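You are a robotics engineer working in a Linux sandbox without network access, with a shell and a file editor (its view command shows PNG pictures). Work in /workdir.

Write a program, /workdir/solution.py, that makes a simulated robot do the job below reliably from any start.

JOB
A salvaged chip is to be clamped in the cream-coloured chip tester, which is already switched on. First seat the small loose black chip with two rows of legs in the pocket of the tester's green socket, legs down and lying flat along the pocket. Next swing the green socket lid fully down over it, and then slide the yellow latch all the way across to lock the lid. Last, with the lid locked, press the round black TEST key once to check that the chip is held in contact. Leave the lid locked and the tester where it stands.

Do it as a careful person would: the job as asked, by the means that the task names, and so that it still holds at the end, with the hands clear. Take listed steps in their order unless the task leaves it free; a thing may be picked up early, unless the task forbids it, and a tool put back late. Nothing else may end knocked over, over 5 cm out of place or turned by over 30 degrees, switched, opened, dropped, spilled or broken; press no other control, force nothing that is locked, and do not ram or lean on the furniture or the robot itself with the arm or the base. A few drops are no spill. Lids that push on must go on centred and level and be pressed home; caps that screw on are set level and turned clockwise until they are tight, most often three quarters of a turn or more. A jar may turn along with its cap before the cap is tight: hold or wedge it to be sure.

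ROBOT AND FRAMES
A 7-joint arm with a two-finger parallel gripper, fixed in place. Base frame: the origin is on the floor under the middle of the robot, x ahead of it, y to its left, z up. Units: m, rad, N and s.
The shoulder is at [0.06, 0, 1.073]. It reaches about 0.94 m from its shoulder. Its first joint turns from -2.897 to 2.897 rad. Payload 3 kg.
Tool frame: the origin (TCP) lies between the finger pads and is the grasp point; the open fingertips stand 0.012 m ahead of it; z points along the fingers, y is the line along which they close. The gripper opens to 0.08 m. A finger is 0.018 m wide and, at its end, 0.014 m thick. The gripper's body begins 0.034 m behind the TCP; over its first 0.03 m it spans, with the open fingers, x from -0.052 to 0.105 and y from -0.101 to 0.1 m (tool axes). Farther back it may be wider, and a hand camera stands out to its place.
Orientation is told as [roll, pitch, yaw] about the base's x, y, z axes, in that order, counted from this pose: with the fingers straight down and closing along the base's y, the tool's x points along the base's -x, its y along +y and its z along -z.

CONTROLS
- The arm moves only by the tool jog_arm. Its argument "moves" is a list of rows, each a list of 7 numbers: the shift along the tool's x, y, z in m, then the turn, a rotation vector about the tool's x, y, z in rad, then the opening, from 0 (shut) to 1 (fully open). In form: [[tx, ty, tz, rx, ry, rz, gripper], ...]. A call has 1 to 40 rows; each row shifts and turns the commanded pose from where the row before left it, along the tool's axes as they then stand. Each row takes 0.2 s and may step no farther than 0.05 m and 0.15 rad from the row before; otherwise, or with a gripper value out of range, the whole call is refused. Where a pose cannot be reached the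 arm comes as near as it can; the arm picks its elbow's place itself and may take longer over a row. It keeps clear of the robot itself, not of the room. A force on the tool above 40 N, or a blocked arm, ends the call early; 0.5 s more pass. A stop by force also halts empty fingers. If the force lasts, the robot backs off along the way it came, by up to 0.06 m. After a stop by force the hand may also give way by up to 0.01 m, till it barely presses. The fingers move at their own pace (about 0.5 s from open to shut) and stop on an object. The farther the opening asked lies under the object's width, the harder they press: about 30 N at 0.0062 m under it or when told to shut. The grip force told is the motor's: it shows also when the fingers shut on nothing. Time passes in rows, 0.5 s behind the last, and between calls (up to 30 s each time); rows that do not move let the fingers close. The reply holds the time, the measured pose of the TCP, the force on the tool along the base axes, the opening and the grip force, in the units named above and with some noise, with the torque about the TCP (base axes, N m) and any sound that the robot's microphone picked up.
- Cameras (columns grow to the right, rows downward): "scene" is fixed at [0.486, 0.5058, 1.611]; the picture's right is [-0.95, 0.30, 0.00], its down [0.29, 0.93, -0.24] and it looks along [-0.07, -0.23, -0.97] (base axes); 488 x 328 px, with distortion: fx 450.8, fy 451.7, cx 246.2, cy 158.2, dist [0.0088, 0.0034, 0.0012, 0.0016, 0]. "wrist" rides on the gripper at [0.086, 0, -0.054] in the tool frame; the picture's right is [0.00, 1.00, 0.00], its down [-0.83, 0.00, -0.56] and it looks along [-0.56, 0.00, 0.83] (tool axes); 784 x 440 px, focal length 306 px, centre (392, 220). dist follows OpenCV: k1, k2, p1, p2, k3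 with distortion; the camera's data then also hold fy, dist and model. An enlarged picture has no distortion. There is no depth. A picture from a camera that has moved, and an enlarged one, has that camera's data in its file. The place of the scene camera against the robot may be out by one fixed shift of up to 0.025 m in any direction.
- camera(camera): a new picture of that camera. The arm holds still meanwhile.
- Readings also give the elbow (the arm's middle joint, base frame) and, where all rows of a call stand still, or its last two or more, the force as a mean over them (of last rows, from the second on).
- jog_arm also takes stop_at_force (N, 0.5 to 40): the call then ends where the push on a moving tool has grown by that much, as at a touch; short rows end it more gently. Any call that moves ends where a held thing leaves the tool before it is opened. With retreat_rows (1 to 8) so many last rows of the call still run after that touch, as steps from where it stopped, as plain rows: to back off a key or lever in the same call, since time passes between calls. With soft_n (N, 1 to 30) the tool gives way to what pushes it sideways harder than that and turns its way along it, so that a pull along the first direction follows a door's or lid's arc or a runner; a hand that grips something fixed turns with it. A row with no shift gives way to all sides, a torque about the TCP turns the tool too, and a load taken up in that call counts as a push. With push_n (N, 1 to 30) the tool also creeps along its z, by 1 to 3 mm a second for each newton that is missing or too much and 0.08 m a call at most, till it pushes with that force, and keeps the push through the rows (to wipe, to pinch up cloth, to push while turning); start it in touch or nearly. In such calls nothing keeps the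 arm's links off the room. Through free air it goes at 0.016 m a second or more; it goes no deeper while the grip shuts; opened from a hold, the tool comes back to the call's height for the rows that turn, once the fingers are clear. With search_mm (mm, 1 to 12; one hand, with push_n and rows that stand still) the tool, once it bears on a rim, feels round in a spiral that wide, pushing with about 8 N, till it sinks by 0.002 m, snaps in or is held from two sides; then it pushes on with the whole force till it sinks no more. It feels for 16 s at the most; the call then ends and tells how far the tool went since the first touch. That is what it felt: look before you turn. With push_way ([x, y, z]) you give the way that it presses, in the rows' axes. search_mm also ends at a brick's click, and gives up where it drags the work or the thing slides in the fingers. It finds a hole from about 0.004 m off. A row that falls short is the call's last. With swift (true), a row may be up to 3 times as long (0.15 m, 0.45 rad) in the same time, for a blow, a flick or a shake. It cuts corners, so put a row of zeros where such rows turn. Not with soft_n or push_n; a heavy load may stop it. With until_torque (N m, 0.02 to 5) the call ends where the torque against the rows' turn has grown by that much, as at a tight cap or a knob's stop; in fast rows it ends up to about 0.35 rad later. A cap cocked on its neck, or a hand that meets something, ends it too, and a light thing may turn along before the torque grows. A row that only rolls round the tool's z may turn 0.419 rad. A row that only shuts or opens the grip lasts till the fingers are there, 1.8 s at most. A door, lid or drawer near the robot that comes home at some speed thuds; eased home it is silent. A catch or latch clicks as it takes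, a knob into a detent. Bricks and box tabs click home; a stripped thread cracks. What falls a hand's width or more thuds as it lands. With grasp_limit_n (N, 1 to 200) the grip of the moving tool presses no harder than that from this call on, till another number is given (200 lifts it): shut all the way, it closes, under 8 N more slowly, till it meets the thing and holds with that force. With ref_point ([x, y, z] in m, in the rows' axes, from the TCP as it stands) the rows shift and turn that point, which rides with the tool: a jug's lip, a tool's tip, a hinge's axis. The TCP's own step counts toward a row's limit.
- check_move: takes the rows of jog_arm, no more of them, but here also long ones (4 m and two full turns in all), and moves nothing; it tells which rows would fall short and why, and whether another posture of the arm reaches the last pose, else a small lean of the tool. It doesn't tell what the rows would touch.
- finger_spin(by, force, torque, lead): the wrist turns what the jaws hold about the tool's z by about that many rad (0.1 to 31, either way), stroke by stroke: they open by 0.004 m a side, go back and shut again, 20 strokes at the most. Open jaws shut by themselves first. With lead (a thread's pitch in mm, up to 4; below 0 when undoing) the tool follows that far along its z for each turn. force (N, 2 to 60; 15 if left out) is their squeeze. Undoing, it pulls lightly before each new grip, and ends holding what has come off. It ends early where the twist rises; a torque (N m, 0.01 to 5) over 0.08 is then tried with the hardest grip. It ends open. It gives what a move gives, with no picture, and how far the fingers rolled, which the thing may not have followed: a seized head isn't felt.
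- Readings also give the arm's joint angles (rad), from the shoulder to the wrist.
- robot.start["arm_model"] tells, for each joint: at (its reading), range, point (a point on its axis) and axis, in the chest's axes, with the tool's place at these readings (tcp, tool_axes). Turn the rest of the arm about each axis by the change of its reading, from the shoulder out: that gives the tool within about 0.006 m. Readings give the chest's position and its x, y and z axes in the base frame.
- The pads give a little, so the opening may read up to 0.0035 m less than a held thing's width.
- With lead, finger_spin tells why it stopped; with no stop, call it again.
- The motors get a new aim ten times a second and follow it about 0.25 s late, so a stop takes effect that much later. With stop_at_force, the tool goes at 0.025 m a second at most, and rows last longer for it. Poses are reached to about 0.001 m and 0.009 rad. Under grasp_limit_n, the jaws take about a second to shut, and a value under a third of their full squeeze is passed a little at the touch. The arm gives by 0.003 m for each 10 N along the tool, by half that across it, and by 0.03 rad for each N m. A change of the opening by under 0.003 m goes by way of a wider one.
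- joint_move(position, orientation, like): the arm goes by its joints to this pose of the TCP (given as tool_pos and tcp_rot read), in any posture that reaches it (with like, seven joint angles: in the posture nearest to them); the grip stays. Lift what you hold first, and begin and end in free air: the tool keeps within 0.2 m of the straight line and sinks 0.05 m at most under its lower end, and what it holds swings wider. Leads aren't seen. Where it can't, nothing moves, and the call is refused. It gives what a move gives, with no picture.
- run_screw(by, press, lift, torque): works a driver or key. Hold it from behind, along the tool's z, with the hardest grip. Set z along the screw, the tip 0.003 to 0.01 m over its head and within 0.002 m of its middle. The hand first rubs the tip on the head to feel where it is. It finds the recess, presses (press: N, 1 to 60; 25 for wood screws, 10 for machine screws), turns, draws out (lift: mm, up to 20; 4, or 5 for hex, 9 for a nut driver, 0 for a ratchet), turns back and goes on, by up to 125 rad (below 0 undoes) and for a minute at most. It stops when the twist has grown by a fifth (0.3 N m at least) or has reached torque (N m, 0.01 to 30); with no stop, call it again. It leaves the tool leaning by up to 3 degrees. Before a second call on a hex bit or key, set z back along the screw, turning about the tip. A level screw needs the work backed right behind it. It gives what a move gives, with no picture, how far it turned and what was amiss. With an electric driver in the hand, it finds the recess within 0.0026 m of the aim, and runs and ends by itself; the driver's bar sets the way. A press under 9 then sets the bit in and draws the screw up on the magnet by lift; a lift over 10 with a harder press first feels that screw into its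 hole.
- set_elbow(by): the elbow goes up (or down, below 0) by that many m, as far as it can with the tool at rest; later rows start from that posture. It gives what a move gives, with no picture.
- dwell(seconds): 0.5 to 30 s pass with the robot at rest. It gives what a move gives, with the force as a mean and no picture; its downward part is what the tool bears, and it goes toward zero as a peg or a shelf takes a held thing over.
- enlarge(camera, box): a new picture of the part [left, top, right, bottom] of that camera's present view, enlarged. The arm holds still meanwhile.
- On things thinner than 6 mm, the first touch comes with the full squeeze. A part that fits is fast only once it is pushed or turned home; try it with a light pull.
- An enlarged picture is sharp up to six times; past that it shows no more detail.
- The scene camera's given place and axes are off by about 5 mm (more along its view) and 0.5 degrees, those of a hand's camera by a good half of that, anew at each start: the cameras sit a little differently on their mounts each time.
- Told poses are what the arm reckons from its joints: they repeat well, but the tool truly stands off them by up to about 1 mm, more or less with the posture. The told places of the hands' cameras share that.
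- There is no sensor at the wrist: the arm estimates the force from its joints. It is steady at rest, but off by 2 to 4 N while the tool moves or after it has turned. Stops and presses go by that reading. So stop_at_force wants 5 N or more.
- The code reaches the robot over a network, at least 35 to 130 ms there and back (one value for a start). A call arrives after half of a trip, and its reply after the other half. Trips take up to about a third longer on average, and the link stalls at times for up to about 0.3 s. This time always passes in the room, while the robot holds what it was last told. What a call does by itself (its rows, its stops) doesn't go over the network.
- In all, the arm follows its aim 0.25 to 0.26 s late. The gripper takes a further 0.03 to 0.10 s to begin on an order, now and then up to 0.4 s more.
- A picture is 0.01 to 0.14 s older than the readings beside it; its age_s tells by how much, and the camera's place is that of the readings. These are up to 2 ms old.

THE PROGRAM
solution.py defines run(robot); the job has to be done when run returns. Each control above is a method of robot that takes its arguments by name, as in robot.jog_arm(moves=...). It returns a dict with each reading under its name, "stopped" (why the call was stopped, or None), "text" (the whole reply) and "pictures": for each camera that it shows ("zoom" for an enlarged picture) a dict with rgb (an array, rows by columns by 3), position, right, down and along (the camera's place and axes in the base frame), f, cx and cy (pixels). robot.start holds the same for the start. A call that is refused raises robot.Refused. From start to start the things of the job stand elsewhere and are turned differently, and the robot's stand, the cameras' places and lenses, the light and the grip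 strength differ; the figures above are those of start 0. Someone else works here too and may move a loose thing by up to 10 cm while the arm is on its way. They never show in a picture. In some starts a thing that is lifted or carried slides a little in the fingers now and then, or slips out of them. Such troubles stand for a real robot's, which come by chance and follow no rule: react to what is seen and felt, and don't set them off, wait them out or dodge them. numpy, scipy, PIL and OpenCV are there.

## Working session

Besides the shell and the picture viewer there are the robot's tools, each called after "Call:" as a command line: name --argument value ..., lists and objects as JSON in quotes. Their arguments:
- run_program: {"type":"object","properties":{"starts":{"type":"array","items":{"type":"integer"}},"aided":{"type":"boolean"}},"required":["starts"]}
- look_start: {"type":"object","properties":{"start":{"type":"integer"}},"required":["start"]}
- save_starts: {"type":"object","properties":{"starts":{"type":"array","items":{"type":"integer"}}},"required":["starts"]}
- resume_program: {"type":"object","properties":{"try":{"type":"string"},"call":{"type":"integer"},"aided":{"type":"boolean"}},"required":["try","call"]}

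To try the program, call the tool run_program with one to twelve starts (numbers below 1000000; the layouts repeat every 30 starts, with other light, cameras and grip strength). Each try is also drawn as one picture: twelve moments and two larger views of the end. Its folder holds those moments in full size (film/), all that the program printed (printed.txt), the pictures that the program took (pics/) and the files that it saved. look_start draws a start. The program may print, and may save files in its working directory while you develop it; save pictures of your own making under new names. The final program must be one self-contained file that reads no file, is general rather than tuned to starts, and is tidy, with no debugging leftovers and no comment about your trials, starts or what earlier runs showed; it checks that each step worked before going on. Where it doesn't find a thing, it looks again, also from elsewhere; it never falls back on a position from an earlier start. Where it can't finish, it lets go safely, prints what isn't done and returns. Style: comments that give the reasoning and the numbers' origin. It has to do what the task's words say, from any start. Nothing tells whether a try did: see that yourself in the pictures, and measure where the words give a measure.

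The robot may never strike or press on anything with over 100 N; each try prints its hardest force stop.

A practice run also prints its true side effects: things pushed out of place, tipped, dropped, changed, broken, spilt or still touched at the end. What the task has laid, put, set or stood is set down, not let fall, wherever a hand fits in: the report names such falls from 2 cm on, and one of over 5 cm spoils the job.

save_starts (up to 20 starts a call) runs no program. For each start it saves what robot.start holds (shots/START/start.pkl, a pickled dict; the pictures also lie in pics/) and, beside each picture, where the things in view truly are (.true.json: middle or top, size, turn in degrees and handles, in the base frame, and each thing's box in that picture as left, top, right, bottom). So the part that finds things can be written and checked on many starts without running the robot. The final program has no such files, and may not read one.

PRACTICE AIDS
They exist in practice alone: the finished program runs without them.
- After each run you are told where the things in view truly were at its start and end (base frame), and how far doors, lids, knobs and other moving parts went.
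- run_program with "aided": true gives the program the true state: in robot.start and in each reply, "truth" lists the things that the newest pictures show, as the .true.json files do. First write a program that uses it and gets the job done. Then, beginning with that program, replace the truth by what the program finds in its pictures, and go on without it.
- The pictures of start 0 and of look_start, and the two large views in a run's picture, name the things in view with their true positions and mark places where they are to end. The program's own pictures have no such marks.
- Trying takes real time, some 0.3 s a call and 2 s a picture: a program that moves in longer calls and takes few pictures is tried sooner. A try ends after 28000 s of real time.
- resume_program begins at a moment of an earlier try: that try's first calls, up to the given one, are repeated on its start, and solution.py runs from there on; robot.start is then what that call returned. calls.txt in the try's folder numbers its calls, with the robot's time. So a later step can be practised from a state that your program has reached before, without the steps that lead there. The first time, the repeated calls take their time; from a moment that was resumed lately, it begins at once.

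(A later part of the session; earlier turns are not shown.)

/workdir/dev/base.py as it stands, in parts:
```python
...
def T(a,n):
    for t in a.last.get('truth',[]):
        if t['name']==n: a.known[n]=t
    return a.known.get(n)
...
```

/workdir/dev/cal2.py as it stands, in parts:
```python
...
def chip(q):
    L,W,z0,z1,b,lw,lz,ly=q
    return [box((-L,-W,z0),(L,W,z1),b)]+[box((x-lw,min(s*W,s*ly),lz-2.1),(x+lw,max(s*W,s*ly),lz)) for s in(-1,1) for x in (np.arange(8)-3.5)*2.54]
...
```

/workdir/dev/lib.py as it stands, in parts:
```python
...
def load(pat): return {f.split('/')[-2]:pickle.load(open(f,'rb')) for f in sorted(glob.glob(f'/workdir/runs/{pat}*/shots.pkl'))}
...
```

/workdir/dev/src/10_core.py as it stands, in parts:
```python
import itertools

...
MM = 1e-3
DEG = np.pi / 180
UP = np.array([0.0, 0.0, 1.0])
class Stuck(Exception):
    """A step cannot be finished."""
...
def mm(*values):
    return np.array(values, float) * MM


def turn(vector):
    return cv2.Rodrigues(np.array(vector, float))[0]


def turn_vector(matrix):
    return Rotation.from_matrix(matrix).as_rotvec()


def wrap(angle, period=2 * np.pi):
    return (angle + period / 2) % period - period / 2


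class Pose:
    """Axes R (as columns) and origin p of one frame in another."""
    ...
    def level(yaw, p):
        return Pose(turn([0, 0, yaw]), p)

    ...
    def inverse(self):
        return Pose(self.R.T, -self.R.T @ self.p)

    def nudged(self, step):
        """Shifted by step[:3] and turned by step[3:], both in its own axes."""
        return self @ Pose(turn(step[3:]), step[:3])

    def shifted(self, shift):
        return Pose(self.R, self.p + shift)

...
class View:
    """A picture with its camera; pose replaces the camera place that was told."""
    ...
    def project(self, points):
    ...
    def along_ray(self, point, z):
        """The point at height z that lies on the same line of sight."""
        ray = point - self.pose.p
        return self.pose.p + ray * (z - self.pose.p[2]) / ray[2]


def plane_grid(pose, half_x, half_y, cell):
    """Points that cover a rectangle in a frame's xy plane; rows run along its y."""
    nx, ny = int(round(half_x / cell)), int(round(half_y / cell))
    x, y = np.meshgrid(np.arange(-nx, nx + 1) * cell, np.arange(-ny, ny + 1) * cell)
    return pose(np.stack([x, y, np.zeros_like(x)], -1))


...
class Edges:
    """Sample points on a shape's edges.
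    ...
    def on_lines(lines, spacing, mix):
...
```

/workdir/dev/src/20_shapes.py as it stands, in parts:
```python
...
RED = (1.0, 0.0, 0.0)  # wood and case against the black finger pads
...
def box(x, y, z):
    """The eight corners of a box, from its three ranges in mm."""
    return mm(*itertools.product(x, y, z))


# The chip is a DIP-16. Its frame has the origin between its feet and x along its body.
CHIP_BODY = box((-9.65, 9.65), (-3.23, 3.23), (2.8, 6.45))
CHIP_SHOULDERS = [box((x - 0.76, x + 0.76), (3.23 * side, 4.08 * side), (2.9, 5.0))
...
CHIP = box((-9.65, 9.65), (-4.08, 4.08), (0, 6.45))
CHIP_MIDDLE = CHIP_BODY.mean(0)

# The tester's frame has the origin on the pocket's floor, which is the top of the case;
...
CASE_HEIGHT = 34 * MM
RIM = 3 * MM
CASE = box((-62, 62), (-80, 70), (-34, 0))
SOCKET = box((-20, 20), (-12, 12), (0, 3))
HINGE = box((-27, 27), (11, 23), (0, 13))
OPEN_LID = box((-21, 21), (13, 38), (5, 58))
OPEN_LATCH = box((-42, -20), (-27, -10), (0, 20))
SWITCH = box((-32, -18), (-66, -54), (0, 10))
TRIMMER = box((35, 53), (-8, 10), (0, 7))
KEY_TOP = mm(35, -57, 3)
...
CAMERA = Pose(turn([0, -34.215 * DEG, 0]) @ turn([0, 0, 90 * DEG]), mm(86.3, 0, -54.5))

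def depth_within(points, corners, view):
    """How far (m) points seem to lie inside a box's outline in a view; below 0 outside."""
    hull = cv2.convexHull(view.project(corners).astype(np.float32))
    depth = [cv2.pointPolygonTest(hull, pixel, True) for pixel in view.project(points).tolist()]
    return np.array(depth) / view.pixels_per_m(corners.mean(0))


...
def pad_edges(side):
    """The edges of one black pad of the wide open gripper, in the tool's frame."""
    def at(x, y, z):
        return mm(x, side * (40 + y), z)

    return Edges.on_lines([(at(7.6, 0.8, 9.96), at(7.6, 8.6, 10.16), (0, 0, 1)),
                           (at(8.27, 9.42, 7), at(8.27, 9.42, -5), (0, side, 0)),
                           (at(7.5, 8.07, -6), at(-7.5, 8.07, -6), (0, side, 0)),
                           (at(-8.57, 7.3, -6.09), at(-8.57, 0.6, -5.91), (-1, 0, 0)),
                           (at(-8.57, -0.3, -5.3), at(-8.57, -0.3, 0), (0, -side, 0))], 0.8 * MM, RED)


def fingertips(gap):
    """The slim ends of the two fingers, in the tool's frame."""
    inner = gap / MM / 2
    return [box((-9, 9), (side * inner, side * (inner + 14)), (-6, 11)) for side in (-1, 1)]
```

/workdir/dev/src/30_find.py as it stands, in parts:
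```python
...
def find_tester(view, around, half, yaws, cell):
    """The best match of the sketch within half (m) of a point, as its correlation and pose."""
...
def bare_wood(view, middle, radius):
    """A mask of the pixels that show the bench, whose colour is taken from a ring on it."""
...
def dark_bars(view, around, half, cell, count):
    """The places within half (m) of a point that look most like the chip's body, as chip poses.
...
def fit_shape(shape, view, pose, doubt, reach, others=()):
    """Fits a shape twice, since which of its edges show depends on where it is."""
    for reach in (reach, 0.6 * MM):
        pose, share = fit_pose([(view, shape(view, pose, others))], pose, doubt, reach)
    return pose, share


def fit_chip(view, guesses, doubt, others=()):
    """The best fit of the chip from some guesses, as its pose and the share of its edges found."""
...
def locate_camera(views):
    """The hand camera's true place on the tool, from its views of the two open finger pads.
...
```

View /workdir/dev/m.png

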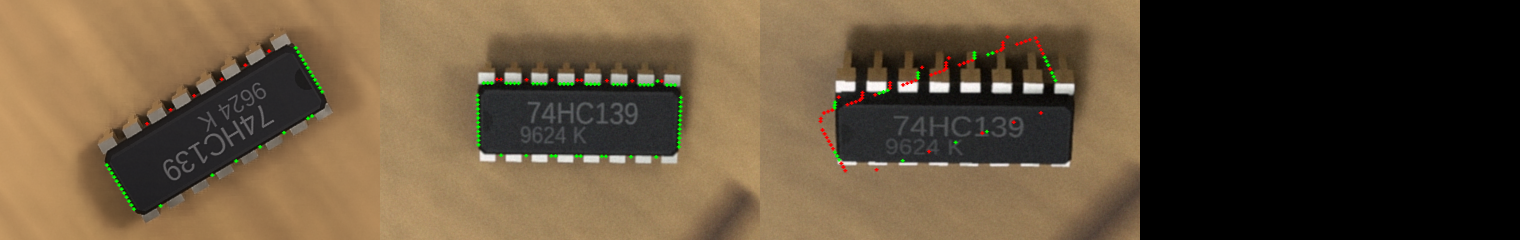

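```bash
cd /workdir && python - <<'E'
s=open('dev/src/20_shapes.py').read()
s=s.replace("(-9.65, 9.65)","(-9.73, 9.73)")
i=s.index("    return Edges.on_lines([(at(7.6"); j=s.index("def fingertips")
s=s[:i]+'''    return Edges.on_lines([(at(8.1, 0.8, 10.61), at(8.1, 8.6, 10.81), (0, 0, 1)),
                           (at(8.77, 9.42, 7.6), at(8.77, 9.42, -4.4), (0, side, 0)),
                           (at(8.0, 8.07, -5.35), at(-7.0, 8.07, -5.35), (0, side, 0)),
                           (at(-8.07, 7.3, -5.44), at(-8.07, 0.6, -5.26), (-1, 0, 0)),
                           (at(-8.07, -0.3, -4.6), at(-8.07, -0.3, 0.6), (0, -side, 0))], 0.8 * MM, RED)


'''+s[j:]
s=s.replace("(-6, 11))","(-6, 12))")
open('dev/src/20_shapes.py','w').write(s)
E
cat > dev/src/40_arm.py <<'E'
# ---------------------------------------------------------------- the arm

FINGERS_DOWN = np.diag([-1.0, 1.0, -1.0])
TIP = mm(0, 0, 12)
FULL_GAP = 80 * MM
SHOULDER = np.array([0.06, 0.0, 1.073])


def hand(heading, tilt, tip):
    """The tool's pose with its fingertips at tip and its camera looking along heading.

    A tilt above 0 leans the hand away from the camera's side, so the camera looks more steeply down.
    """
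    axes = turn([0, 0, heading]) @ turn([0, tilt, 0]) @ FINGERS_DOWN
    return Pose(axes, tip - axes @ TIP)


def bearing(point):
    return np.arctan2(point[1] - SHOULDER[1], point[0] - SHOULDER[0])


def twist(tool):
    """About the last joint's angle from the middle of its range (2.9 rad either way)."""
    return wrap(bearing(tool.p) - np.arctan2(-tool.R[0, 1], tool.R[1, 1]) + 45 * DEG)


def wrist(tool):
    """Where the forearm ends: by the arm's model, 207 mm behind the TCP and 88 mm to the shoulder's side."""
    aside = tool.inverse()(SHOULDER) * (1, 1, 0)
    return tool(mm(0, 0, -207) + 88 * MM * aside / np.linalg.norm(aside))


def stretch(tool):
    """From shoulder to wrist. The arm is straight at 0.719 m."""
    return np.linalg.norm(wrist(tool) - SHOULDER)


def between(start, goal, step, turn_step):
    """Poses that take the fingertips straight to a goal, turning the way that the last joint allows."""
    spin = wrap(bearing(goal.p) - bearing(start.p)) - (twist(goal) - twist(start))
    lean = turn_vector(start.R.T @ turn(-spin * UP) @ goal.R)
    way = goal(TIP) - start(TIP)
    count = int(max(np.linalg.norm(way) / step, (abs(spin) + np.linalg.norm(lean)) / turn_step)) + 1
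    for part in np.arange(1, count + 1) / count:
        axes = turn(part * spin * UP) @ start.R @ turn(part * lean)
        yield Pose(axes, start(TIP) + part * way - axes @ TIP)


def along(poses, step, turn_step):
    return [pose for start, goal in zip(poses, poses[1:]) for pose in between(start, goal, step, turn_step)]


class Arm:
    """Moves and pictures in terms of poses.

    Rows shift the commanded pose, and here they always lead from the measured pose to the goal.
    So asking for the same goal again takes out what friction in the joints has left over.
    """

    def __init__(self, robot):
        self.robot = robot
        self.camera = CAMERA
        self.opening = 1.0
        self.note(robot.start)

    def note(self, reply):
        axes = Rotation.from_euler("xyz", reply["tcp_rot"]).as_matrix() @ FINGERS_DOWN
        self.tool = Pose(axes, reply["tool_pos"])
        self.gap = reply["width"]
        self.stopped = reply.get("stopped")
        self.clicked = "click" in reply["text"]

    def jog(self, rows, **options):
        self.note(self.robot.jog_arm(moves=[[*map(float, row), self.opening] for row in rows], **options))

    def rows_to(self, goals, speed):
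        rows, at = [], self.tool
        for pose in along([self.tool, *goals], 0.2 * speed, 0.14):  # a row takes 0.2 s
            step = at.inverse() @ pose
            rows.append(np.r_[step.p.round(4), turn_vector(step.R).round(3)])
            at = at.nudged(rows[-1])
        return rows

    def move(self, *goals, speed=0.2, **options):
        """Goes through the goals; tells whether it got there without a stop."""
        rows = self.rows_to(goals, speed)
        for first in range(0, len(rows), 40):
            self.jog(rows[first:first + 40], **options)
            if self.stopped:
                return False
        return True

    def feel(self, goal):
        """Moves slowly and stops at a touch: 8 N is twice the force reading's error."""
        return self.move(goal, speed=0.025, stop_at_force=8)

    def shift(self, shift, **options):
        return self.move(self.tool.shifted(shift), **options)

    def rise_to(self, z):
        if self.tool(TIP)[2] < z - 2 * MM:
            self.shift((z - self.tool(TIP)[2]) * UP, speed=0.1)

    def rest(self, rows=2, **options):
        self.jog(np.zeros((rows, 6)), **options)

    def open(self, gap):
        self.opening = gap / FULL_GAP
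        self.rest(3)

    def shut(self, force):
        self.opening = 0.0
        self.rest(8, grasp_limit_n=force)

    def view(self, picture):
        """A hand camera's picture, with the camera at its true place on the tool."""
        view = View(picture)
        # A picture tells the tool's axes with more digits than a reading does.
        self.tool = Pose(view.pose.R @ CAMERA.R.T, self.tool.p)
        view.pose = self.tool @ self.camera
        return view

    def enlarge(self, camera, whole, point, zoom):
        half = whole.size / zoom / 2
        middle = np.clip(whole.project(point), half, whole.size - half)
        frame = np.r_[middle - half, middle + half].tolist()
        return self.robot.enlarge(camera=camera, box=frame)["pictures"]["zoom"]

    def look(self, point=None, zoom=6):
        """The hand camera's whole view, or a close-up of a point."""
        self.rest()  # the arm creeps on for a moment after a move
        if point is None:
            return self.view(self.robot.camera(camera="wrist")["pictures"]["wrist"])
        whole = View(self.robot.start["pictures"]["wrist"], self.tool @ self.camera)
        return self.view(self.enlarge("wrist", whole, point, zoom))

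    def fingers(self):
        return [self.tool(corners) for corners in fingertips(self.gap)]

    def calibrate(self):
        """Finds the hand camera's true place; the fingers must be wide open before something bright."""
        whole = View(self.robot.start["pictures"]["wrist"], CAMERA)
        views = [View(self.enlarge("wrist", whole, mm(0, 45 * side, 2), 3), CAMERA) for side in (-1, 1)]
        self.camera, share = locate_camera(views)
        return share > 0.8


E
cat > dev/src/50_plan.py <<'E'
# ---------------------------------------------------------------- planning grips and ways

# In the socket the hand stands in front of the open lid, with the camera to the front. More upright
# than this it would touch the lid; flatter, the camera could no longer judge the socket.
SEATING_TILTS = (-18 * DEG, -3 * DEG)
BEST_TILT = -9 * DEG


def skin(corners, spacing):
    """Points all over a box's surface."""
    low, high = corners.min(0), corners.max(0)
    axes = [np.linspace(a, b, int(np.ceil((b - a) / spacing)) + 1) for a, b in zip(low, high)]
    points = np.stack(np.meshgrid(*axes), -1).reshape(-1, 3)
    return points[((points == low) | (points == high)).any(1)]


HAND_SKIN = np.concatenate([skin(box((-22, 22), (-102, 102), (-90, -34)), 11 * MM),  # the gripper's body
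                            skin(box((22, 105), (-22, 22), (-80, -49)), 11 * MM),  # the camera
                            skin(box((-52, -22), (-27, 27), (-80, -50)), 11 * MM),  # its bracket
                            skin(box((-50, 50), (-50, 50), (-260, -90)), 25 * MM)])  # the last joint
FOREARM_SKIN = skin(box((-60, 200), (-90, 90), (-55, 55)), 25 * MM)


@functools.cache
def finger_skin(gap):
    """A finger is 14 mm thick at its end and grows to 27 mm toward the body."""
    inner = gap / MM / 2
    steps = [box((-11, 11), (side * inner, side * (inner + thick)), z)
             for side in (-1, 1) for thick, z in ((18, (-12, -6)), (22, (-18, -12)), (27, (-34, -18)))]
    return np.concatenate([skin(corners, 9 * MM) for corners in fingertips(gap) + steps])


@dataclasses.dataclass
class Grip:
    """A way to take the chip: the tool's pose in the chip's frame, and what the fingers close on."""
    pose: Pose
    by_ends: bool
    can_seat: bool
    cost: float

    @property
    def width(self):
        return np.ptp(CHIP[:, 0 if self.by_ends else 1])

    @property
    def gap(self):
        return self.width + (7 if self.by_ends else 12) * MM

    @property
    def force(self):
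        """The body takes a firm grip, the legs only a light one."""
        return 18 if self.by_ends else 8


def grips():
    """All grips worth trying. One that cannot seat the chip costs a second pick-up on top."""
    for quarter, tilt in itertools.product(range(4), np.array([-21, -17, -13, -9, -5, 5, 15, 25, 35, 45]) * DEG):
        by_ends = quarter % 2 == 1
        # Closing on its long sides turns the chip square, so that grip may start askew.
        for skew, offset in itertools.product([0] if by_ends else [0, -15, 15], [0, -4, 4] + [-8, 8] * (not by_ends)):
            can_seat = by_ends and offset == 0 and SEATING_TILTS[0] < tilt < SEATING_TILTS[1]
            # The pads' flat ends are 13 mm wide. For seating, 2 mm of leg stay free below their lower edge.
            height = (2.0 if can_seat else 1.0) + 6.5 * abs(np.sin(tilt))
            # A steeply tilted pad grips with that lower edge, which lies to one side of its middle.
            forward = offset - 5 * np.sin(tilt)
            pose = Pose.level((90 * quarter + skew) * DEG, (0, 0, 0)) @ hand(0, tilt, mm(forward, 0, height))
            cost = (4 * (not can_seat) + (not by_ends) + abs(tilt - BEST_TILT) / (15 * DEG)
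                    + abs(skew) / 15 + abs(offset) / 2)
            yield Grip(pose, by_ends, can_seat, cost)


class Room:
    """What is known of the free space round the tester.

    There is no depth, but a line of sight that ends on bare wood, or on the tester, has met nothing else.
    """

    def __init__(self, tester):
        self.tester = tester
        self.masks = []

    @property
    def bench(self):
        return self.tester.p[2] - CASE_HEIGHT

    def remember(self, view, middle, radius):
        """Takes in a view; a ring of that radius round middle must lie mostly on bare wood."""
        mask = bare_wood(view, np.r_[middle[:2], self.bench], radius)
        for part in (CASE, OPEN_LID):
            if ((self.tester(part) - view.pose.p) @ view.pose.R[:, 2] > 0.02).all():
                cv2.fillConvexPoly(mask, cv2.convexHull(view.project(self.tester(part)).astype(np.int32)), 1)
        self.masks.append((view, mask))

    def unseen(self, points):
        """Those of the points that no view has shown to be free."""
        for view, mask in self.masks:
            column, row = view.project(points).T
            points = points[ndimage.map_coordinates(mask, [row, column], order=0) == 0]
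        return points

    def clearance(self, points, parts=(CASE, HINGE, OPEN_LID, OPEN_LATCH, SWITCH, TRIMMER)):
        local = self.tester.inverse()(points)
        return min(np.linalg.norm(local - np.clip(local, part.min(0), part.max(0)), axis=-1).min() for part in parts)

    def risk(self, tool, gap):
        """0 for a pose that is easy to reach and seen to be free, infinite for one that is ruled out."""
        if stretch(tool) > 0.719 or abs(twist(tool)) > 2.7:
            return np.inf
        to_shoulder = (SHOULDER - wrist(tool)) / stretch(tool)
        forearm = Pose(turn((bearing(wrist(tool)) + np.pi) * UP) @ turn([0, -np.arcsin(to_shoulder[2]), 0]), wrist(tool))
        bulk, fingers = np.concatenate([tool(HAND_SKIN), forearm(FOREARM_SKIN)]), tool(finger_skin(gap))
        # The fingertips may come as near to the tester's top as they do to the bench.
        lifted = fingers + 3 * MM * UP * (fingers[:, 2].min() > self.tester.p[2] - 2 * MM)
        clearance = min(self.clearance(bulk), self.clearance(lifted), bulk[:, 2].min() - self.bench)
        if clearance < 2 * MM:
            return np.inf
        points = np.concatenate([bulk, fingers])
        # Most things on a bench are low: an unseen point counts for less the higher it is.
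        heights = self.unseen(points[points[:, 2] < self.bench + 0.12])[:, 2] - self.bench
        return (np.log1p(np.exp(-heights / 0.025).sum()) + max(0, 2 - clearance / (4 * MM))
                + max(0, stretch(tool) - 0.705) / (3 * MM))

    def choose_grip(self, chip, options):
        """The grip with the least cost and risk, and that sum."""
        best, least = None, np.inf
        for grip in sorted(options, key=lambda grip: grip.cost):
            if grip.cost >= least:
                break
            total = grip.cost + self.risk(chip @ grip.pose, grip.gap)
            if total < least:
                best, least = grip, total
        return best, least

    def free_spot(self, chip, grip):
        """A pose on bare wood, near the chip, where this grip can set it down and a seating grip take it."""
        options = [g for g in grips() if g.can_seat and g.cost < 0.1]
        spots = plane_grid(Pose.level(0, np.r_[chip.p[:2], self.bench]), 0.24, 0.24, 0.02).reshape(-1, 3)
        best, least = None, np.inf
        for spot in sorted(spots, key=lambda spot: np.linalg.norm(spot - chip.p)):
            far = np.linalg.norm(spot - chip.p) / 0.1
            if far >= least:
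                break
            pose = Pose.level(chip.yaw, spot)
            patch = plane_grid(pose, 0.03, 0.03, 0.01).reshape(-1, 3)
            if len(self.unseen(patch)) == 0 and self.clearance(patch) > 0.01:
                total = far + self.risk(pose @ grip.pose, grip.gap) + self.choose_grip(pose, options)[1]
                if total < least:
                    best, least = pose, total
        if best is None:
            raise Stuck("there is no free spot to set the chip down")
        return best

    def way(self, start, goal, gap):
        """Waypoints that carry the chip from start to above goal, round the latch and the open lid.

        With the fingertips 16 mm over the case and the hand upright, its body passes 4 mm above the
        lid, and the chip is never more than 5 cm above what it would fall on.
        """
        height = self.tester.p[2] + 16 * MM
        ends = [np.r_[pose(TIP)[:2], height] for pose in (start, goal)]
        corners = self.tester(mm((12, -42, 16), (-85, -50, 16), (-85, 85, 16), (80, -30, 16), (80, 85, 16)))
        routes = [np.array([ends[0], *via, ends[1]]) for n in range(4) for via in itertools.permutations(corners, n)]

        def lengths(route):
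            return np.r_[0, np.cumsum(np.linalg.norm(np.diff(route, axis=0), axis=1) + 1e-6)]

        for route in sorted(routes, key=lambda route: lengths(route)[-1]):
            twists = twist(start) + (twist(goal) - twist(start)) * lengths(route) / lengths(route)[-1]
            poses = []
            for point, angle in zip(route, twists):
                # Far out, the hand keeps as much of its first tilt as it needs to reach.
                leaning = [hand(bearing(point) + 45 * DEG - angle, part * np.arcsin(start.R[2, 0]), point)
                           for part in (0, 0.25, 0.5, 0.75, 1)]
                poses.append(next((pose for pose in leaning if stretch(pose) < 0.705), leaning[-1]))
            solid = np.concatenate([HAND_SKIN, finger_skin(gap)])
            if all(self.clearance(pose(solid)) > 3 * MM and self.clearance(pose(finger_skin(gap)), (OPEN_LID, OPEN_LATCH)) > 3 * MM
                   for pose in along(poses, 6 * MM, 0.1)):
                return poses
        raise Stuck("there is no free way for the chip")


E
sed -i 's/^import itertools$/import dataclasses\nimport functools\nimport itertools/' dev/src/10_core.py; python -V
```

```text
Python 3.13.15
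```

```bash
cd /workdir && python - <<'E'
s=open('dev/src/20_shapes.py').read()
s=s.replace("OPEN_LID = box((-21, 21), (13, 38), (5, 58))","OPEN_LID = box((-21, 21), (15, 38), (5, 58))")
s=s.replace("OPEN_LATCH = box((-42, -20), (-27, -10), (0, 20))","OPEN_LATCH = box((-41, -21), (-25, -13), (0, 19.5))")
open('dev/src/20_shapes.py','w').write(s)
s=open('dev/src/50_plan.py').read()
i=s.index("    def way(")
s=s[:i]+'''    def way(self, start, goal, gap):
        """Waypoints that carry the chip from start to above goal, round the lid, latch and switch.

        With the fingertips 16 mm over the case and the hand upright, its body passes 4 mm above the
        lid, and the chip is never as much as 5 cm above what it would fall on.
        """
        ends = [pose.shifted((self.tester.p[2] + 16 * MM - pose(TIP)[2]) * UP) for pose in (start, goal)]
        corners = self.tester(mm((-80, -95, 16), (20, -95, 16), (80, -35, 16), (80, 85, 16), (-80, 85, 16)))
        routes = [np.array([ends[0](TIP), *via, ends[1](TIP)])
                  for count in range(4) for via in itertools.permutations(corners, count)]

        def run_up(route):
            return np.r_[0, np.cumsum(np.linalg.norm(np.diff(route, axis=0), axis=1) + 1e-6)]

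        def upright(point, angle):
            """Far out, the hand keeps as much of its first tilt as it needs to reach."""
            poses = [hand(bearing(point) + 45 * DEG - angle, part * np.arcsin(start.R[2, 0]), point)
                     for part in np.linspace(0, 1, 6)]
            return next((pose for pose in poses if stretch(pose) < 0.705), poses[-1])

        for route in sorted(routes, key=lambda route: run_up(route)[-1]):
            twists = twist(start) + (twist(goal) - twist(start)) * run_up(route) / run_up(route)[-1]
            poses = [ends[0], *map(upright, route, twists), ends[1]]
            if all(self.clearance(pose(finger_skin(gap))) > 7 * MM and self.clearance(pose(HAND_SKIN)) > 3 * MM
                   for pose in along(poses, 6 * MM, 0.1)):
                return poses
        raise Stuck("there is no free way for the chip")


'''
open('dev/src/50_plan.py','w').write(s)
E
cat > dev/t10.py <<'E'
exec(open('/workdir/dev/lib.py').read())
for n in range(30):
    st=pickle.load(open(f'shots/{n}/start.pkl','rb')); th={t['name']:t for t in json.load(open(f'shots/{n}/pics/000_scene.true.json'))['things']}
    v=View(st['pictures']['scene']); t=th.get('test socket'); c=th['logic chip']
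    s,p=find_tester(v,v.along_ray(v.pose([0,0,1]),.774),.6,np.arange(0,360,7.5)*DEG,4e-3)
    v.pose=v.pose.shifted(t['top']-p.p);T=Pose.level(t['yaw']*DEG,t['top']);C=Pose.level(c['yaw']*DEG,c['centre'][:2]+[.74])
    R=Room(T);R.remember(v,T.p,.13);t0=time.process_time()
    g,cost=R.choose_grip(C,grips())
    if g is None: print(n,'none');continue
    tool=C@g.pose;o=f'{n} ends {g.by_ends} seat {g.can_seat} tilt {np.arcsin(tool.R[2,0])/DEG:.0f} cost {g.cost:.1f} {cost:.1f} stretch {stretch(tool):.3f} tw {twist(tool):.1f}'
    try:
        if not g.can_seat:
            S=R.free_spot(C,g);w=R.way(tool,S@g.pose,g.width);o+=f' spot {(T.inverse()(C.p)[:2]*1e3).round()}>{(T.inverse()(S.p)[:2]*1e3).round()} {len(w)}';C=S;g,cost=R.choose_grip(C,grips());o+=f' {g.can_seat}'
        w=R.way(C@g.pose,T@hand(90*DEG,0,mm(12,-36,16)),g.width);o+=f' way {len(w)-4}'
    except Stuck as e:o+=str(e)
    print(o,round(time.process_time()-t0,1))
E
python dev/t10.py
```

```text
0 ends True seat True tilt -9 cost 0.0 0.0 stretch 0.600 tw -1.9 way 1 0.0
1 ends True seat True tilt -9 cost 0.0 0.6 stretch 0.435 tw -0.1 way 0 0.0
2 none
3 ends True seat False tilt 5 cost 4.9 6.0 stretch 0.601 tw 0.3 spot [-86. -85.]>[-126.  -85.] 4 True way 2 0.1
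4 ends True seat True tilt -9 cost 0.0 3.4 stretch 0.686 tw 1.6 way 2 0.2
5 ends False seat False tilt -9 cost 5.0 5.0 stretch 0.695 tw -2.2 spot [-30. 102.]>[ 30. 122.] 4 True way 1 0.1
6 ends True seat True tilt -9 cost 0.0 2.1 stretch 0.477 tw 1.2 way 1 0.0
7 ends True seat True tilt -9 cost 0.0 0.3 stretch 0.644 tw 0.9 way 2 0.2
8 ends True seat True tilt -17 cost 0.5 0.8 stretch 0.706 tw 1.5 way 1 0.1
9 ends True seat True tilt -17 cost 0.5 0.7 stretch 0.651 tw -2.2 way 2 0.1
10 ends False seat False tilt -13 cost 5.3 7.3 stretch 0.702 tw 0.6 spot [-217.   80.]>[-203.  -19.] 4 True way 2 0.2
11 ends True seat True tilt -9 cost 0.0 0.0 stretch 0.660 tw 1.3 way 2 0.1
12 ends True seat True tilt -17 cost 0.5 1.5 stretch 0.707 tw 1.2 way 2 0.1
13 ends True seat True tilt -9 cost 0.0 0.0 stretch 0.688 tw -2.3 way 2 0.1
14 ends False seat False tilt 25 cost 10.3 14.8 stretch 0.718 tw -2.6 spot [-209.  120.]>[-152.   35.] 4 True way 2 0.2
15 ends True seat True tilt -17 cost 0.5 3.0 stretch 0.576 tw 2.4 way 2 0.1
16 ends True seat True tilt -17 cost 0.5 5.0 stretch 0.718 tw 1.8 way 2 0.2
17 ends False seat False tilt -21 cost 5.8 6.7 stretch 0.701 tw 0.2 spot [-141.  161.]>[-113.  133.] 4 True way 2 0.3
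18 ends True seat False tilt 25 cost 6.3 6.6 stretch 0.704 tw -2.7 spot [-188.   79.]>[-148.   59.] 4 True way 3 0.3
19 ends True seat True tilt -5 cost 0.3 0.9 stretch 0.666 tw 0.0 way 2 0.1
20 ends False seat False tilt 45 cost 9.6 14.0 stretch 0.716 tw -1.6 spot [-378.  -43.]>[-318.  -63.] 4 True way 1 0.3
21 ends True seat True tilt -17 cost 0.5 3.0 stretch 0.708 tw 0.2 way 2 0.2
22 ends True seat True tilt -9 cost 0.0 0.3 stretch 0.539 tw -0.8 way 1 0.0
23 ends True seat True tilt -17 cost 0.5 4.4 stretch 0.711 tw 0.2 way 2 0.1
24 ends True seat True tilt -5 cost 0.3 1.1 stretch 0.704 tw -2.1 way 2 0.1
25 none
26 ends True seat True tilt -9 cost 0.0 0.0 stretch 0.703 tw -2.4 way 2 0.1
27 ends True seat True tilt -17 cost 0.5 0.5 stretch 0.704 tw -0.2 way 3 0.1
28 ends False seat False tilt 5 cost 5.9 5.9 stretch 0.485 tw -1.6 spot [ -29. -107.]>[111. -67.] 4 True way 0 0.2
29 ends True seat True tilt -9 cost 0.0 0.0 stretch 0.675 tw 1.1 way 2 0.1
```

```bash
cd /workdir && cat > dev/src/60_job.py <<'E'
# ---------------------------------------------------------------- the job

BENCH = 0.74  # the usual height of a bench: a first guess only, the socket's fit measures it
TRAVEL = 0.18  # fingertips over the bench: above the tallest things that stand on it
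LEVEL = [2 * MM] * 3 + [0.2 * DEG] * 2 + [8 * DEG]  # the doubt in the pose of a thing that stands flat
LOOSE = [2 * MM] * 3 + [8 * DEG] * 3  # and of one that may be tilted


class Lost(Exception):
    """The chip is not where it was taken to be."""


class Job:
    def __init__(self, robot):
        self.robot = robot
        self.arm = Arm(robot)
        self.parked = self.arm.tool
        self.room = None
        self.chip_hints = []  # places where the chip may be, the likeliest first
        self.held = None  # the chip's pose in the tool's frame, while it is held

    @property
    def tester(self):
        return self.room.tester

    def at_tester(self, x, y, z, tilt=0.0):
        """The tool's pose with the fingertips at a place on the tester (mm) and the camera in front."""
        return self.tester @ hand(90 * DEG, tilt, mm(x, y, z))

    def travel(self, goal):
        """Goes up, across to above the goal and down to it."""
        height = self.room.bench + TRAVEL
        self.arm.rise_to(height)
        above = goal.shifted(max(0, height - goal(TIP)[2]) * UP)
        if not (self.arm.move(above) and self.arm.move(goal, speed=0.1)):
            raise Stuck("the arm met something on its way")

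    # ------------------------------------------------------------ looking

    def scene_views(self):
        """Pictures from the fixed camera, each with the arm parked somewhere else."""
        for swing in (0, 35, -35):
            parked = Pose.level(swing * DEG, SHOULDER) @ self.parked.shifted(-SHOULDER)
            self.arm.rise_to(BENCH + TRAVEL)
            self.arm.move(parked)
            yield View(self.robot.camera(camera="scene")["pictures"]["scene"])

    def survey(self):
        """Finds the tester, first roughly with the fixed camera and then closely with the hand's."""
        for scene in self.scene_views():
            middle = scene.along_ray(scene.pose(UP), BENCH + CASE_HEIGHT)
            match, tester = find_tester(scene, middle, 0.6, np.arange(0, 360, 7.5) * DEG, 4 * MM)
            if match < 0.7:  # a blank box of the tester's size would reach 0.65
                continue
            self.room = Room(tester)
            self.chip_hints = self.spot_chip(scene)
            if self.measure_tester():
                # The fixed camera's told place is off by as much as the tester seemed to be.
                error = self.tester.p - tester.p
                if np.linalg.norm(error) < 0.04:
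                    scene.pose = scene.pose.shifted(error)
                    self.room.remember(scene, self.tester.p, 0.13)
                return
        raise Stuck("the tester was not found")

    def measure_tester(self):
        for side in (0, 50, -50):
            self.travel(self.at_tester(side, 30, 120, 20 * DEG))
            if self.arm.camera is CAMERA and not self.arm.calibrate():
                continue
            view = self.arm.look()
            match, tester = find_tester(view, self.tester.p, 0.13, self.tester.yaw + np.arange(-30, 31, 2) * DEG, 2 * MM)
            if match < 0.65:
                continue
            self.room.tester = tester
            self.room.remember(view, tester.p, 0.11)
            self.arm.move(self.at_tester(0, -15, 70), self.at_tester(0, -15, 35, BEST_TILT), speed=0.1)
            if self.fit_socket(self.arm.look(tester.p, 3), reach=4 * MM):
                return True
        return False

    def fit_socket(self, view, chip=None, reach=2 * MM):
        """Corrects the tester's pose from a view of the open socket.

        The view has to be a low one: seen steeply, the socket's front mirrors the case and vanishes.
        """
        others = self.arm.fingers() + [self.tester(HINGE)] * 0 + ([chip(CHIP)] if chip else [])
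        tester, share = fit_shape(socket_edges, view, self.tester, LEVEL, reach, others)
        if share > 0.75:
            self.room.tester = Pose.level(tester.yaw, tester.p)
        return share > 0.75

    def spot_chip(self, scene):
        """Places where the fixed camera sees something like the chip, the likeliest first."""
        found = []
        for bar in dark_bars(scene, np.r_[self.tester.p[:2], self.room.bench], 0.5, 1.5 * MM, 6):
            close = View(self.arm.enlarge("scene", scene, bar.p, 6))
            found.append((self.fit_lying_chip(close, bar.p)[1], bar.p))
            if found[-1][0] > 0.6:
                break
        return [place for share, place in sorted(found, key=lambda f: -f[0])[:3]]

    def ground(self, view, point):
        """Where a chip would stand that a view shows at this point: on the tester or on the bench."""
        for part in (SOCKET, CASE):
            top = view.along_ray(point, self.tester(part)[:, 2].max() + CHIP_MIDDLE[2]) - CHIP_MIDDLE
            if self.room.clearance(top, [part]) < 0.1 * MM:
                return top
        return view.along_ray(point, self.room.bench + CHIP_MIDDLE[2]) - CHIP_MIDDLE

    def fit_lying_chip(self, view, place):
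        """Fits the chip near a place in a close-up; gives its pose and the share of its edges found."""
        guesses = [bar @ Pose.level(turned * DEG, (0, 0, 0))
                   for bar in dark_bars(view, place, 12 * MM, 0.5 * MM, 1) for turned in range(-24, 25, 8)]
        return fit_chip(view, guesses, LEVEL, self.arm.fingers()) if guesses else (None, 0.0)

    def look_for_chip(self, place):
        """Searches the surroundings of a place from above with the hand camera."""
        heading = bearing(place)
        out = min(np.linalg.norm((place - SHOULDER)[:2]) + 0.02, 0.72)
        self.travel(hand(heading, 10 * DEG, np.r_[SHOULDER[:2] + out * turn(heading * UP)[:2, 0], self.room.bench + TRAVEL]))
        self.arm.open(FULL_GAP)
        view = self.arm.look()
        self.room.remember(view, place, 0.05 if self.room.clearance(place) > 0.02 else 0.12)
        for bar in dark_bars(view, np.r_[place[:2], self.room.bench], 0.15, 1 * MM, 4):
            spot = self.ground(view, bar(CHIP_MIDDLE))
            chip, share = self.fit_lying_chip(self.arm.look(spot), spot)
            if share > 0.6:
                return chip
        return None

    def places_to_look(self):
        yield from self.chip_hints
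        for scene in self.scene_views():
            yield from self.spot_chip(scene)
        yield from self.tester(mm(*itertools.product((0, -200, -400, 200, 400), (-50, 150), [0])))

    def find_chip(self):
        for place in self.places_to_look():
            chip = self.look_for_chip(place)
            if chip:
                self.chip_hints = [chip.p]
                return chip
        raise Stuck("the chip was not found")

    # ------------------------------------------------------------ handling the chip

    def settle(self, goal):
        """Takes out the millimetre that friction in the joints leaves after a move."""
        for _ in range(5):
            miss = goal.p - self.arm.tool.p
            if abs(miss).max() < 0.25 * MM:
                break
            self.arm.shift(np.clip(miss, -0.5 * MM, 0.5 * MM))

    def pick(self, chip, grip):
        """Comes down on the chip in stages, looking at each whether it is still there, and grips it."""
        self.travel((chip @ grip.pose).shifted(0.11 * UP))
        self.arm.open(grip.gap)
        for height in (45 * MM, 9 * MM):
            if not self.arm.feel((chip @ grip.pose).shifted(height * UP)):
                raise Lost("the hand met something on its way down")
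            chip, share = self.fit_lying_chip(self.arm.look(chip(CHIP_MIDDLE)), chip.p) if height > 0.02 else \
                fit_chip(self.arm.look(chip(CHIP_MIDDLE)), [chip], LEVEL, self.arm.fingers())
            if share < 0.5:
                raise Lost("the chip is no longer there")
            if (chip @ grip.pose).R[:, 1] @ self.arm.tool.R[:, 1] < 0:
                chip = chip @ Pose.level(np.pi, (0, 0, 0))
            chip = Pose.level(chip.yaw, chip.p)
        self.grasp(chip, grip)
        return chip

    def grasp(self, chip, grip):
        self.arm.feel((chip @ grip.pose).shifted(1.5 * MM * UP))
        self.arm.move(chip @ grip.pose)
        self.settle(chip @ grip.pose)
        self.arm.shut(grip.force)
        self.held = self.arm.tool.inverse() @ chip
        self.held.p[1] -= self.held(CHIP_MIDDLE)[1]  # the fingers centre it
        self.check_hold(grip.width)

    def check_hold(self, width):
        self.chip_hints = [self.arm.tool(TIP)]
        if abs(self.arm.gap - width) > 3.5 * MM:  # the pads give by up to that much
            raise Lost("the chip is not between the fingers")

    def carry(self, goal, grip):
        for pose in self.room.way(self.arm.tool, goal, grip.width):
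            if not self.arm.move(pose, speed=0.1):
                raise Stuck("the arm met something while it carried the chip")
            self.check_hold(grip.width)

    def let_go(self, gap):
        self.arm.open(gap)
        self.held = None
        self.arm.shift(25 * MM * UP, speed=0.04)

    def fetch(self, chip, grip):
        """Sets the chip down where it can be taken the way that seating needs."""
        spot = self.room.free_spot(chip, grip)
        goal = self.arm.tool.shifted(spot.p - chip.p)
        self.carry(goal, grip)
        self.arm.feel(goal.shifted(2 * MM * UP))
        self.arm.move(goal.shifted(0.7 * MM * UP))
        self.check_hold(grip.width)
        self.let_go(grip.gap)

    def look_at_both(self):
        """Measures the held chip and the socket in one picture, so that the arm's own errors drop out."""
        chip = self.arm.tool @ self.held
        view = self.arm.look((chip.p + self.tester(mm(0, -4, 3))) / 2, 5)
        guesses = [chip @ rolled(roll * DEG) for roll in (0, -12, 12)]
        chip, share = fit_chip(view, guesses, LOOSE, self.arm.fingers())
        if share < 0.6:
            raise Lost("the chip is not to be seen between the fingers")
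        self.held = self.arm.tool.inverse() @ chip
        if not self.fit_socket(view, chip):
            raise Stuck("the socket is not where it was")
        return self.tester.inverse() @ chip

    def line_up(self, height):
        """Servos the held chip's feet over the pocket's middle, down to a height over its floor."""
        for _ in range(25):
            miss = height * UP - (self.tester.inverse() @ self.arm.tool @ self.held).p
            if (abs(miss) < mm(0.25, 0.13, 0.3)).all():
                return
            self.arm.shift(self.tester.R @ np.clip(0.8 * miss, mm(-1, -1, -1.5), mm(1, 1, 1.5)))
            self.check_hold(np.ptp(CHIP[:, 0]))

    def insert(self, grip):
        self.carry(self.at_tester(15, -36, 16), grip)
        self.arm.move(self.at_tester(0, -1, 16, BEST_TILT), speed=0.04)
        self.check_hold(grip.width)
        for _ in range(5):
            self.look_at_both()
            self.arm.move(self.tester.shifted((RIM + 4 * MM) * UP) @ self.held.inverse(), speed=0.01)
            self.line_up(RIM + 2 * MM)
            self.look_at_both()
            self.line_up(RIM + 0.7 * MM)
            self.arm.shift(-2 * MM * UP, speed=0.003)
            chip = self.look_at_both()
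            if chip(CHIP_FEET)[:, 2].max() < RIM - 0.5 * MM:
                self.let_go(grip.gap)
                return
            self.arm.shift(4 * MM * UP, speed=0.01)
        raise Stuck("the chip does not go into the pocket")

    def chip_in_socket(self):
        """The pose of a chip that lies in or on the pocket, in the tester's frame, or None."""
        self.arm.rise_to(self.tester.p[2] + 30 * MM)
        self.arm.move(self.at_tester(0, -10, 30, BEST_TILT), speed=0.1)
        view = self.arm.look(self.tester(CHIP_MIDDLE), 5)
        chip, share = fit_chip(view, [self.tester], LOOSE)
        self.fit_socket(view, chip)
        return self.tester.inverse() @ chip if share > 0.5 else None

    def seat_chip(self):
        for _ in range(8):
            try:
                chip = self.find_chip()
                grip = self.room.choose_grip(chip, grips())[0]
                if grip is None:
                    raise Stuck("the hand cannot get at the chip")
                chip = self.pick(chip, grip)
                if not grip.can_seat:
                    self.fetch(chip, grip)
                    continue
                self.insert(grip)
                self.chip_in_socket()
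                return
            except Lost as trouble:
                print(f"Looking again: {trouble}.")
        raise Stuck("the chip could not be seated")

    # ------------------------------------------------------------ lid, latch and key

    def shut_lid(self):
        self.arm.rise_to(self.tester.p[2] + 75 * MM)
        self.arm.shut(20)
        self.arm.move(self.at_tester(0, 54, 75), speed=0.1)
        self.arm.feel(self.at_tester(0, 54, 46))
        arc = [(29, 46), (19, 45), (9, 42), (2, 36), (-4, 29), (-7, 22), (-9, 16)]
        self.arm.move(*[self.at_tester(0, y, z) for y, z in arc], speed=0.02, stop_at_force=8)
        self.arm.move(self.at_tester(0, -9, 8.7), speed=0.0015, stop_at_force=8)
        self.arm.move(self.at_tester(0, -9, 35), speed=0.04)
        self.arm.move(self.at_tester(-30, 40, 70), speed=0.1)
        self.arm.look(self.tester(mm(-5, 5, 10)), 2.5)

    def lock_latch(self):
        self.arm.move(self.at_tester(-62, -19, 45), speed=0.1)
        self.arm.feel(self.at_tester(-62, -19, 9))
        self.arm.move(self.at_tester(-45.5, -19, 9), speed=0.005, stop_at_force=8)
        self.arm.move(self.at_tester(-56, -19, 9), self.at_tester(-56, -19, 35), speed=0.04)
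        self.arm.move(self.at_tester(-30, 40, 70), speed=0.1)
        self.arm.look(self.tester(mm(-5, 5, 10)), 2.5)

    def press_key(self):
        x, y, z = KEY_TOP / MM
        self.arm.move(self.at_tester(x, y, 35), speed=0.1)
        self.arm.move(self.at_tester(x, y, z + 4), speed=0.04)
        rows = self.arm.rows_to([self.at_tester(x, y, z - 3)], 0.005)
        self.arm.jog(rows + [np.zeros(6)] * 2 + [mm(0, 0, -5, 0, 0, 0)] * 2, stop_at_force=8, retreat_rows=2)
        self.arm.move(self.at_tester(x, y, 35), self.at_tester(-30, 40, 70), speed=0.1)
        self.arm.look(self.tester(mm(-5, 5, 10)), 2.5)


def run(robot):
    job = Job(robot)
    steps = [("find the tester", job.survey), ("seat the chip", job.seat_chip), ("shut the lid", job.shut_lid),
             ("lock the latch", job.lock_latch), ("press TEST", job.press_key)]
    while steps:
        try:
            steps[0][1]()
        except (Stuck, robot.Refused) as trouble:
            print(f"Stopped: {trouble}. Not done: {', '.join(name for name, _ in steps)}.")
            break
        print(f"Done: {steps.pop(0)[0]}.")
E
python - <<'E'
s=open('dev/src/20_shapes.py').read()
s=s.replace('''CHIP_MIDDLE = CHIP_BODY.mean(0)
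''','''CHIP_FEET = CHIP[CHIP[:, 2] == 0]
CHIP_MIDDLE = CHIP_BODY.mean(0)
''')
s=s.replace('''def depth_within''','''def rolled(angle):
    """The chip's frame after it has rolled about its body's long axis."""
    axes = turn([angle, 0, 0])
    return Pose(axes, CHIP_MIDDLE - axes @ CHIP_MIDDLE)


def depth_within''')
open('dev/src/20_shapes.py','w').write(s)
s=open('dev/src/40_arm.py').read()
s=s.replace('''        self.camera, share = locate_camera(views)
        return share > 0.8''','''        camera, share = locate_camera(views)
        if share > 0.8:
            self.camera = camera
        return share > 0.8''')
open('dev/src/40_arm.py','w').write(s)
E
cat > dev/debug.py <<'E'


# ======== dev logging only (never in the final file) ========
import pickle as _pk, traceback as _tb, builtins as _bi
np.set_printoptions(precision=2, suppress=True, linewidth=200)
_L = []; _V = []; _J = []
def _log(*a): _L.append(' '.join(str(x) for x in a))
def print(*a): _log('PRINT', *a); _bi.print(*a)
def _vec(p): return np.r_[p.p * 1e3, Rotation.from_matrix(p.R).as_euler('xyz') / DEG]
def _rel(p):
    j = _J[-1]
    return (j.tester.inverse() @ p) if j.room else p
def _fmt(r):
    if isinstance(r, Pose): return str(_vec(_rel(r) if r.p[2] > .5 else r))
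    if isinstance(r, Grip): return f'Grip ends={r.by_ends} seat={r.can_seat} tilt={np.arcsin(r.pose.R[2,0])/DEG:.0f} tip={r.pose(TIP)*1e3} cost={r.cost:.1f}'
    if isinstance(r, (tuple, list)): return '(' + ', '.join(_fmt(x) for x in r) + ')'
    if isinstance(r, (float, np.floating)): return f'{r:.4g}'
    return str(r)
def _wrap(owner, name, enter=False):
    g = globals(); f = g.get(name) if owner is None else getattr(owner, name, None)
    if f is None: return
    def w(*a, **k):
        if enter: _log('>', name)
        r = f(*a, **k)
        if r is not None or not enter: _log('=', name, _fmt(r))
        if _V and name in ('fit_chip',): _V[-1].setdefault('fits', []).append((r[0].R, r[0].p, r[1]))
        if name == 'fit_socket': _log('   tester', _vec(a[0].tester)); _V[-1]['tester2'] = (a[0].tester.R, a[0].tester.p)
        return r
    g.__setitem__(name, w) if owner is None else setattr(owner, name, w)
for _n in ('find_tester', 'fit_chip'): _wrap(None, _n)
for _n in ('fit_socket', 'look_at_both', 'chip_in_socket', 'spot_chip', 'latch_place', 'lid_is_down', 'display', 'fit_lid', 'see_held', 'is_seated'): _wrap(Job, _n)
for _n in ('pick', 'grasp', 'carry', 'fetch', 'insert', 'line_up', 'let_go', 'look_for_chip', 'set_down', 'drag'): _wrap(Job, _n, True)
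_wrap(Room, 'free_spot')
_ji = Job.__init__
def _init(s, r): _J.append(s); s.room = None; s.held = None; _ji(s, r)
Job.__init__ = _init
_pick = Job.pick
def _p(s, chip, grip, *a): _log('GRIP', _fmt(grip), _fmt(chip), 'risk', _fmt(s.room.risk(chip @ grip.pose, grip.gap)), 'stretch', _fmt(stretch(chip @ grip.pose))); return _pick(s, chip, grip, *a)
Job.pick = _p
_note = Arm.note
def _n2(s, r):
    _note(s, r); j = _J[-1]; t = _rel(s.tool)
    heard = [l for l in r['text'].splitlines() if 'heard' in l or 'short' in l]
    _log(f"  t{r['time']:.0f} tip", (t(TIP) * 1e3).round(1), f"tilt {np.arcsin(t.R[2,0])/DEG:.1f} w {r['width']*1e3:.1f} F", np.round(r.get('mean force', r['ft_force']), 1), r.get('stopped') or '', *heard, ('chip ' + str(_vec(t @ j.held))) if j.held else '')
Arm.note = _n2
_view = Arm.view
def _v2(s, pic):
    v = _view(s, pic); j = _J[-1]
    _V.append(dict(pic={k: x for k, x in pic.items() if k != 'rgb'}, png=cv2.imencode('.png', np.asarray(pic['rgb']))[1], pose=(v.pose.R, v.pose.p), tool=(s.tool.R, s.tool.p), gap=s.gap, tester=(j.tester.R, j.tester.p), held=j.held and (j.held.R, j.held.p)))
    _log('VIEW', len(_V) - 1); return v
Arm.view = _v2
_lc = locate_camera
def locate_camera(v):
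    r = _lc(v); _log('= camera', _vec(CAMERA.inverse() @ r[0]), round(r[1], 2)); return r
_run = run
def run(robot):
    try: _run(robot)
    except Exception: print(_tb.format_exc())
    finally:
        open('log.txt', 'w').write('\n'.join(_L) + '\n'); _pk.dump(_V, open('views.pkl', 'wb'))
E
cat > dev/build.sh <<'E'
#!/bin/bash
# build.sh [final | extra.py ...]
cd /workdir
if [ "$1" = final ]; then cat dev/src/*.py > solution.py; else cat dev/src/*.py dev/debug.py "$@" > solution.py; fi
python -c "import solution" && wc -l solution.py
E
chmod +x dev/build.sh; dev/build.sh
```

```text
1155 solution.py
```

Call:
run_program --starts '[0]'

```text
start 0: the program ran to its end; ended at 178 s after 164 calls; force stops 0; side effects: none; picture: runs/009_start0/film.png
truly, at the start (base frame, m): logic chip middle [0.505, 0.471, 0.743], turned -68.0 degrees; test socket top [0.645, 0.4, 0.774], turned -90.0 degrees; test socket lid middle [0.667, 0.4, 0.806], turned to 100.0 degrees (shut 0.0, open 100.0); test socket latch middle [0.626, 0.433, 0.785], slid to 0.0 (shut 0.007, open 0.0); test key middle [0.588, 0.365, 0.776], slid to -0.0 (shut 0.0, open 0.002)
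truly, at the end (base frame, m): test socket top [0.645, 0.398, 0.774], turned -90.0 degrees; test socket lid middle [0.637, 0.398, 0.783], turned to 0.2 degrees (shut 0.0, open 100.0); test socket latch middle [0.626, 0.426, 0.785], slid to 0.0046 (shut 0.007, open 0.0); test key middle [0.588, 0.363, 0.776], slid to -0.0 (shut 0.0, open 0.002); chip tester middle [0.64, 0.398, 0.763], turned -90.0 degrees; supply trimmer middle [0.646, 0.354, 0.777], turned to 120.0 degrees (shut 0.0, open 240.0); small blue board middle [0.924, 0.465, 0.742], turned -84.0 degrees; hot plate dial middle [0.906, 0.3, 0.771], turned to 0.0 degrees (shut 0.0, open 180.0); spare circuit board middle [0.79, 0.695, 0.761], turned -90.0 degrees; fume fan switch middle [0.955, 0.54, 0.759], slid to 0.0 (shut 0.0, open 0.01); perfboard middle [0.924, 0.6, 0.741], turned -90.0 degrees; hot plate middle [0.98, 0.34, 0.781], turned -90.0 degrees; fume fan middle [1.0, 0.57, 0.821], turned -90.0 degrees; hot plate cord middle [1.061, 0.452, 0.75]; black test lead middle [0.795, 0.068, 0.747]; black probe middle [0.919, 0.1, 0.747], turned -90.0 degrees
truly, parts that move: test socket lid turns from 0 (shut) to 100 (open) degrees: 100 at the start, -0 to 100 on the way, 0.2 at the end; test socket latch slides from 7 (shut) to 0 (open) mm: 0 at the start, 0 to 4.8 on the way, 4.6 at the end; test key slides from 0 (shut) to 2 (open) mm: -0 at the start, -0 to -0 on the way, -0 at the end; supply trimmer turns from 0 (shut) to 240 (open) degrees: 120 at the start, 120 to 120 on the way, 120 at the end; chip tester switch slides from 0 (shut) to 10 (open) mm: 10 at the start, 10 to 10 on the way, 10 at the end; hot plate dial turns from 0 (shut) to 180 (open) degrees: 0 at the start, 0 to 0 on the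 way, 0 at the end; fume fan switch slides from 0 (shut) to 10 (open) mm: 0 at the start, 0 to 0 on the way, 0 at the end
Done: find the tester.
Done: seat the chip.
Done: shut the lid.
Done: lock the latch.
Done: press TEST.
```

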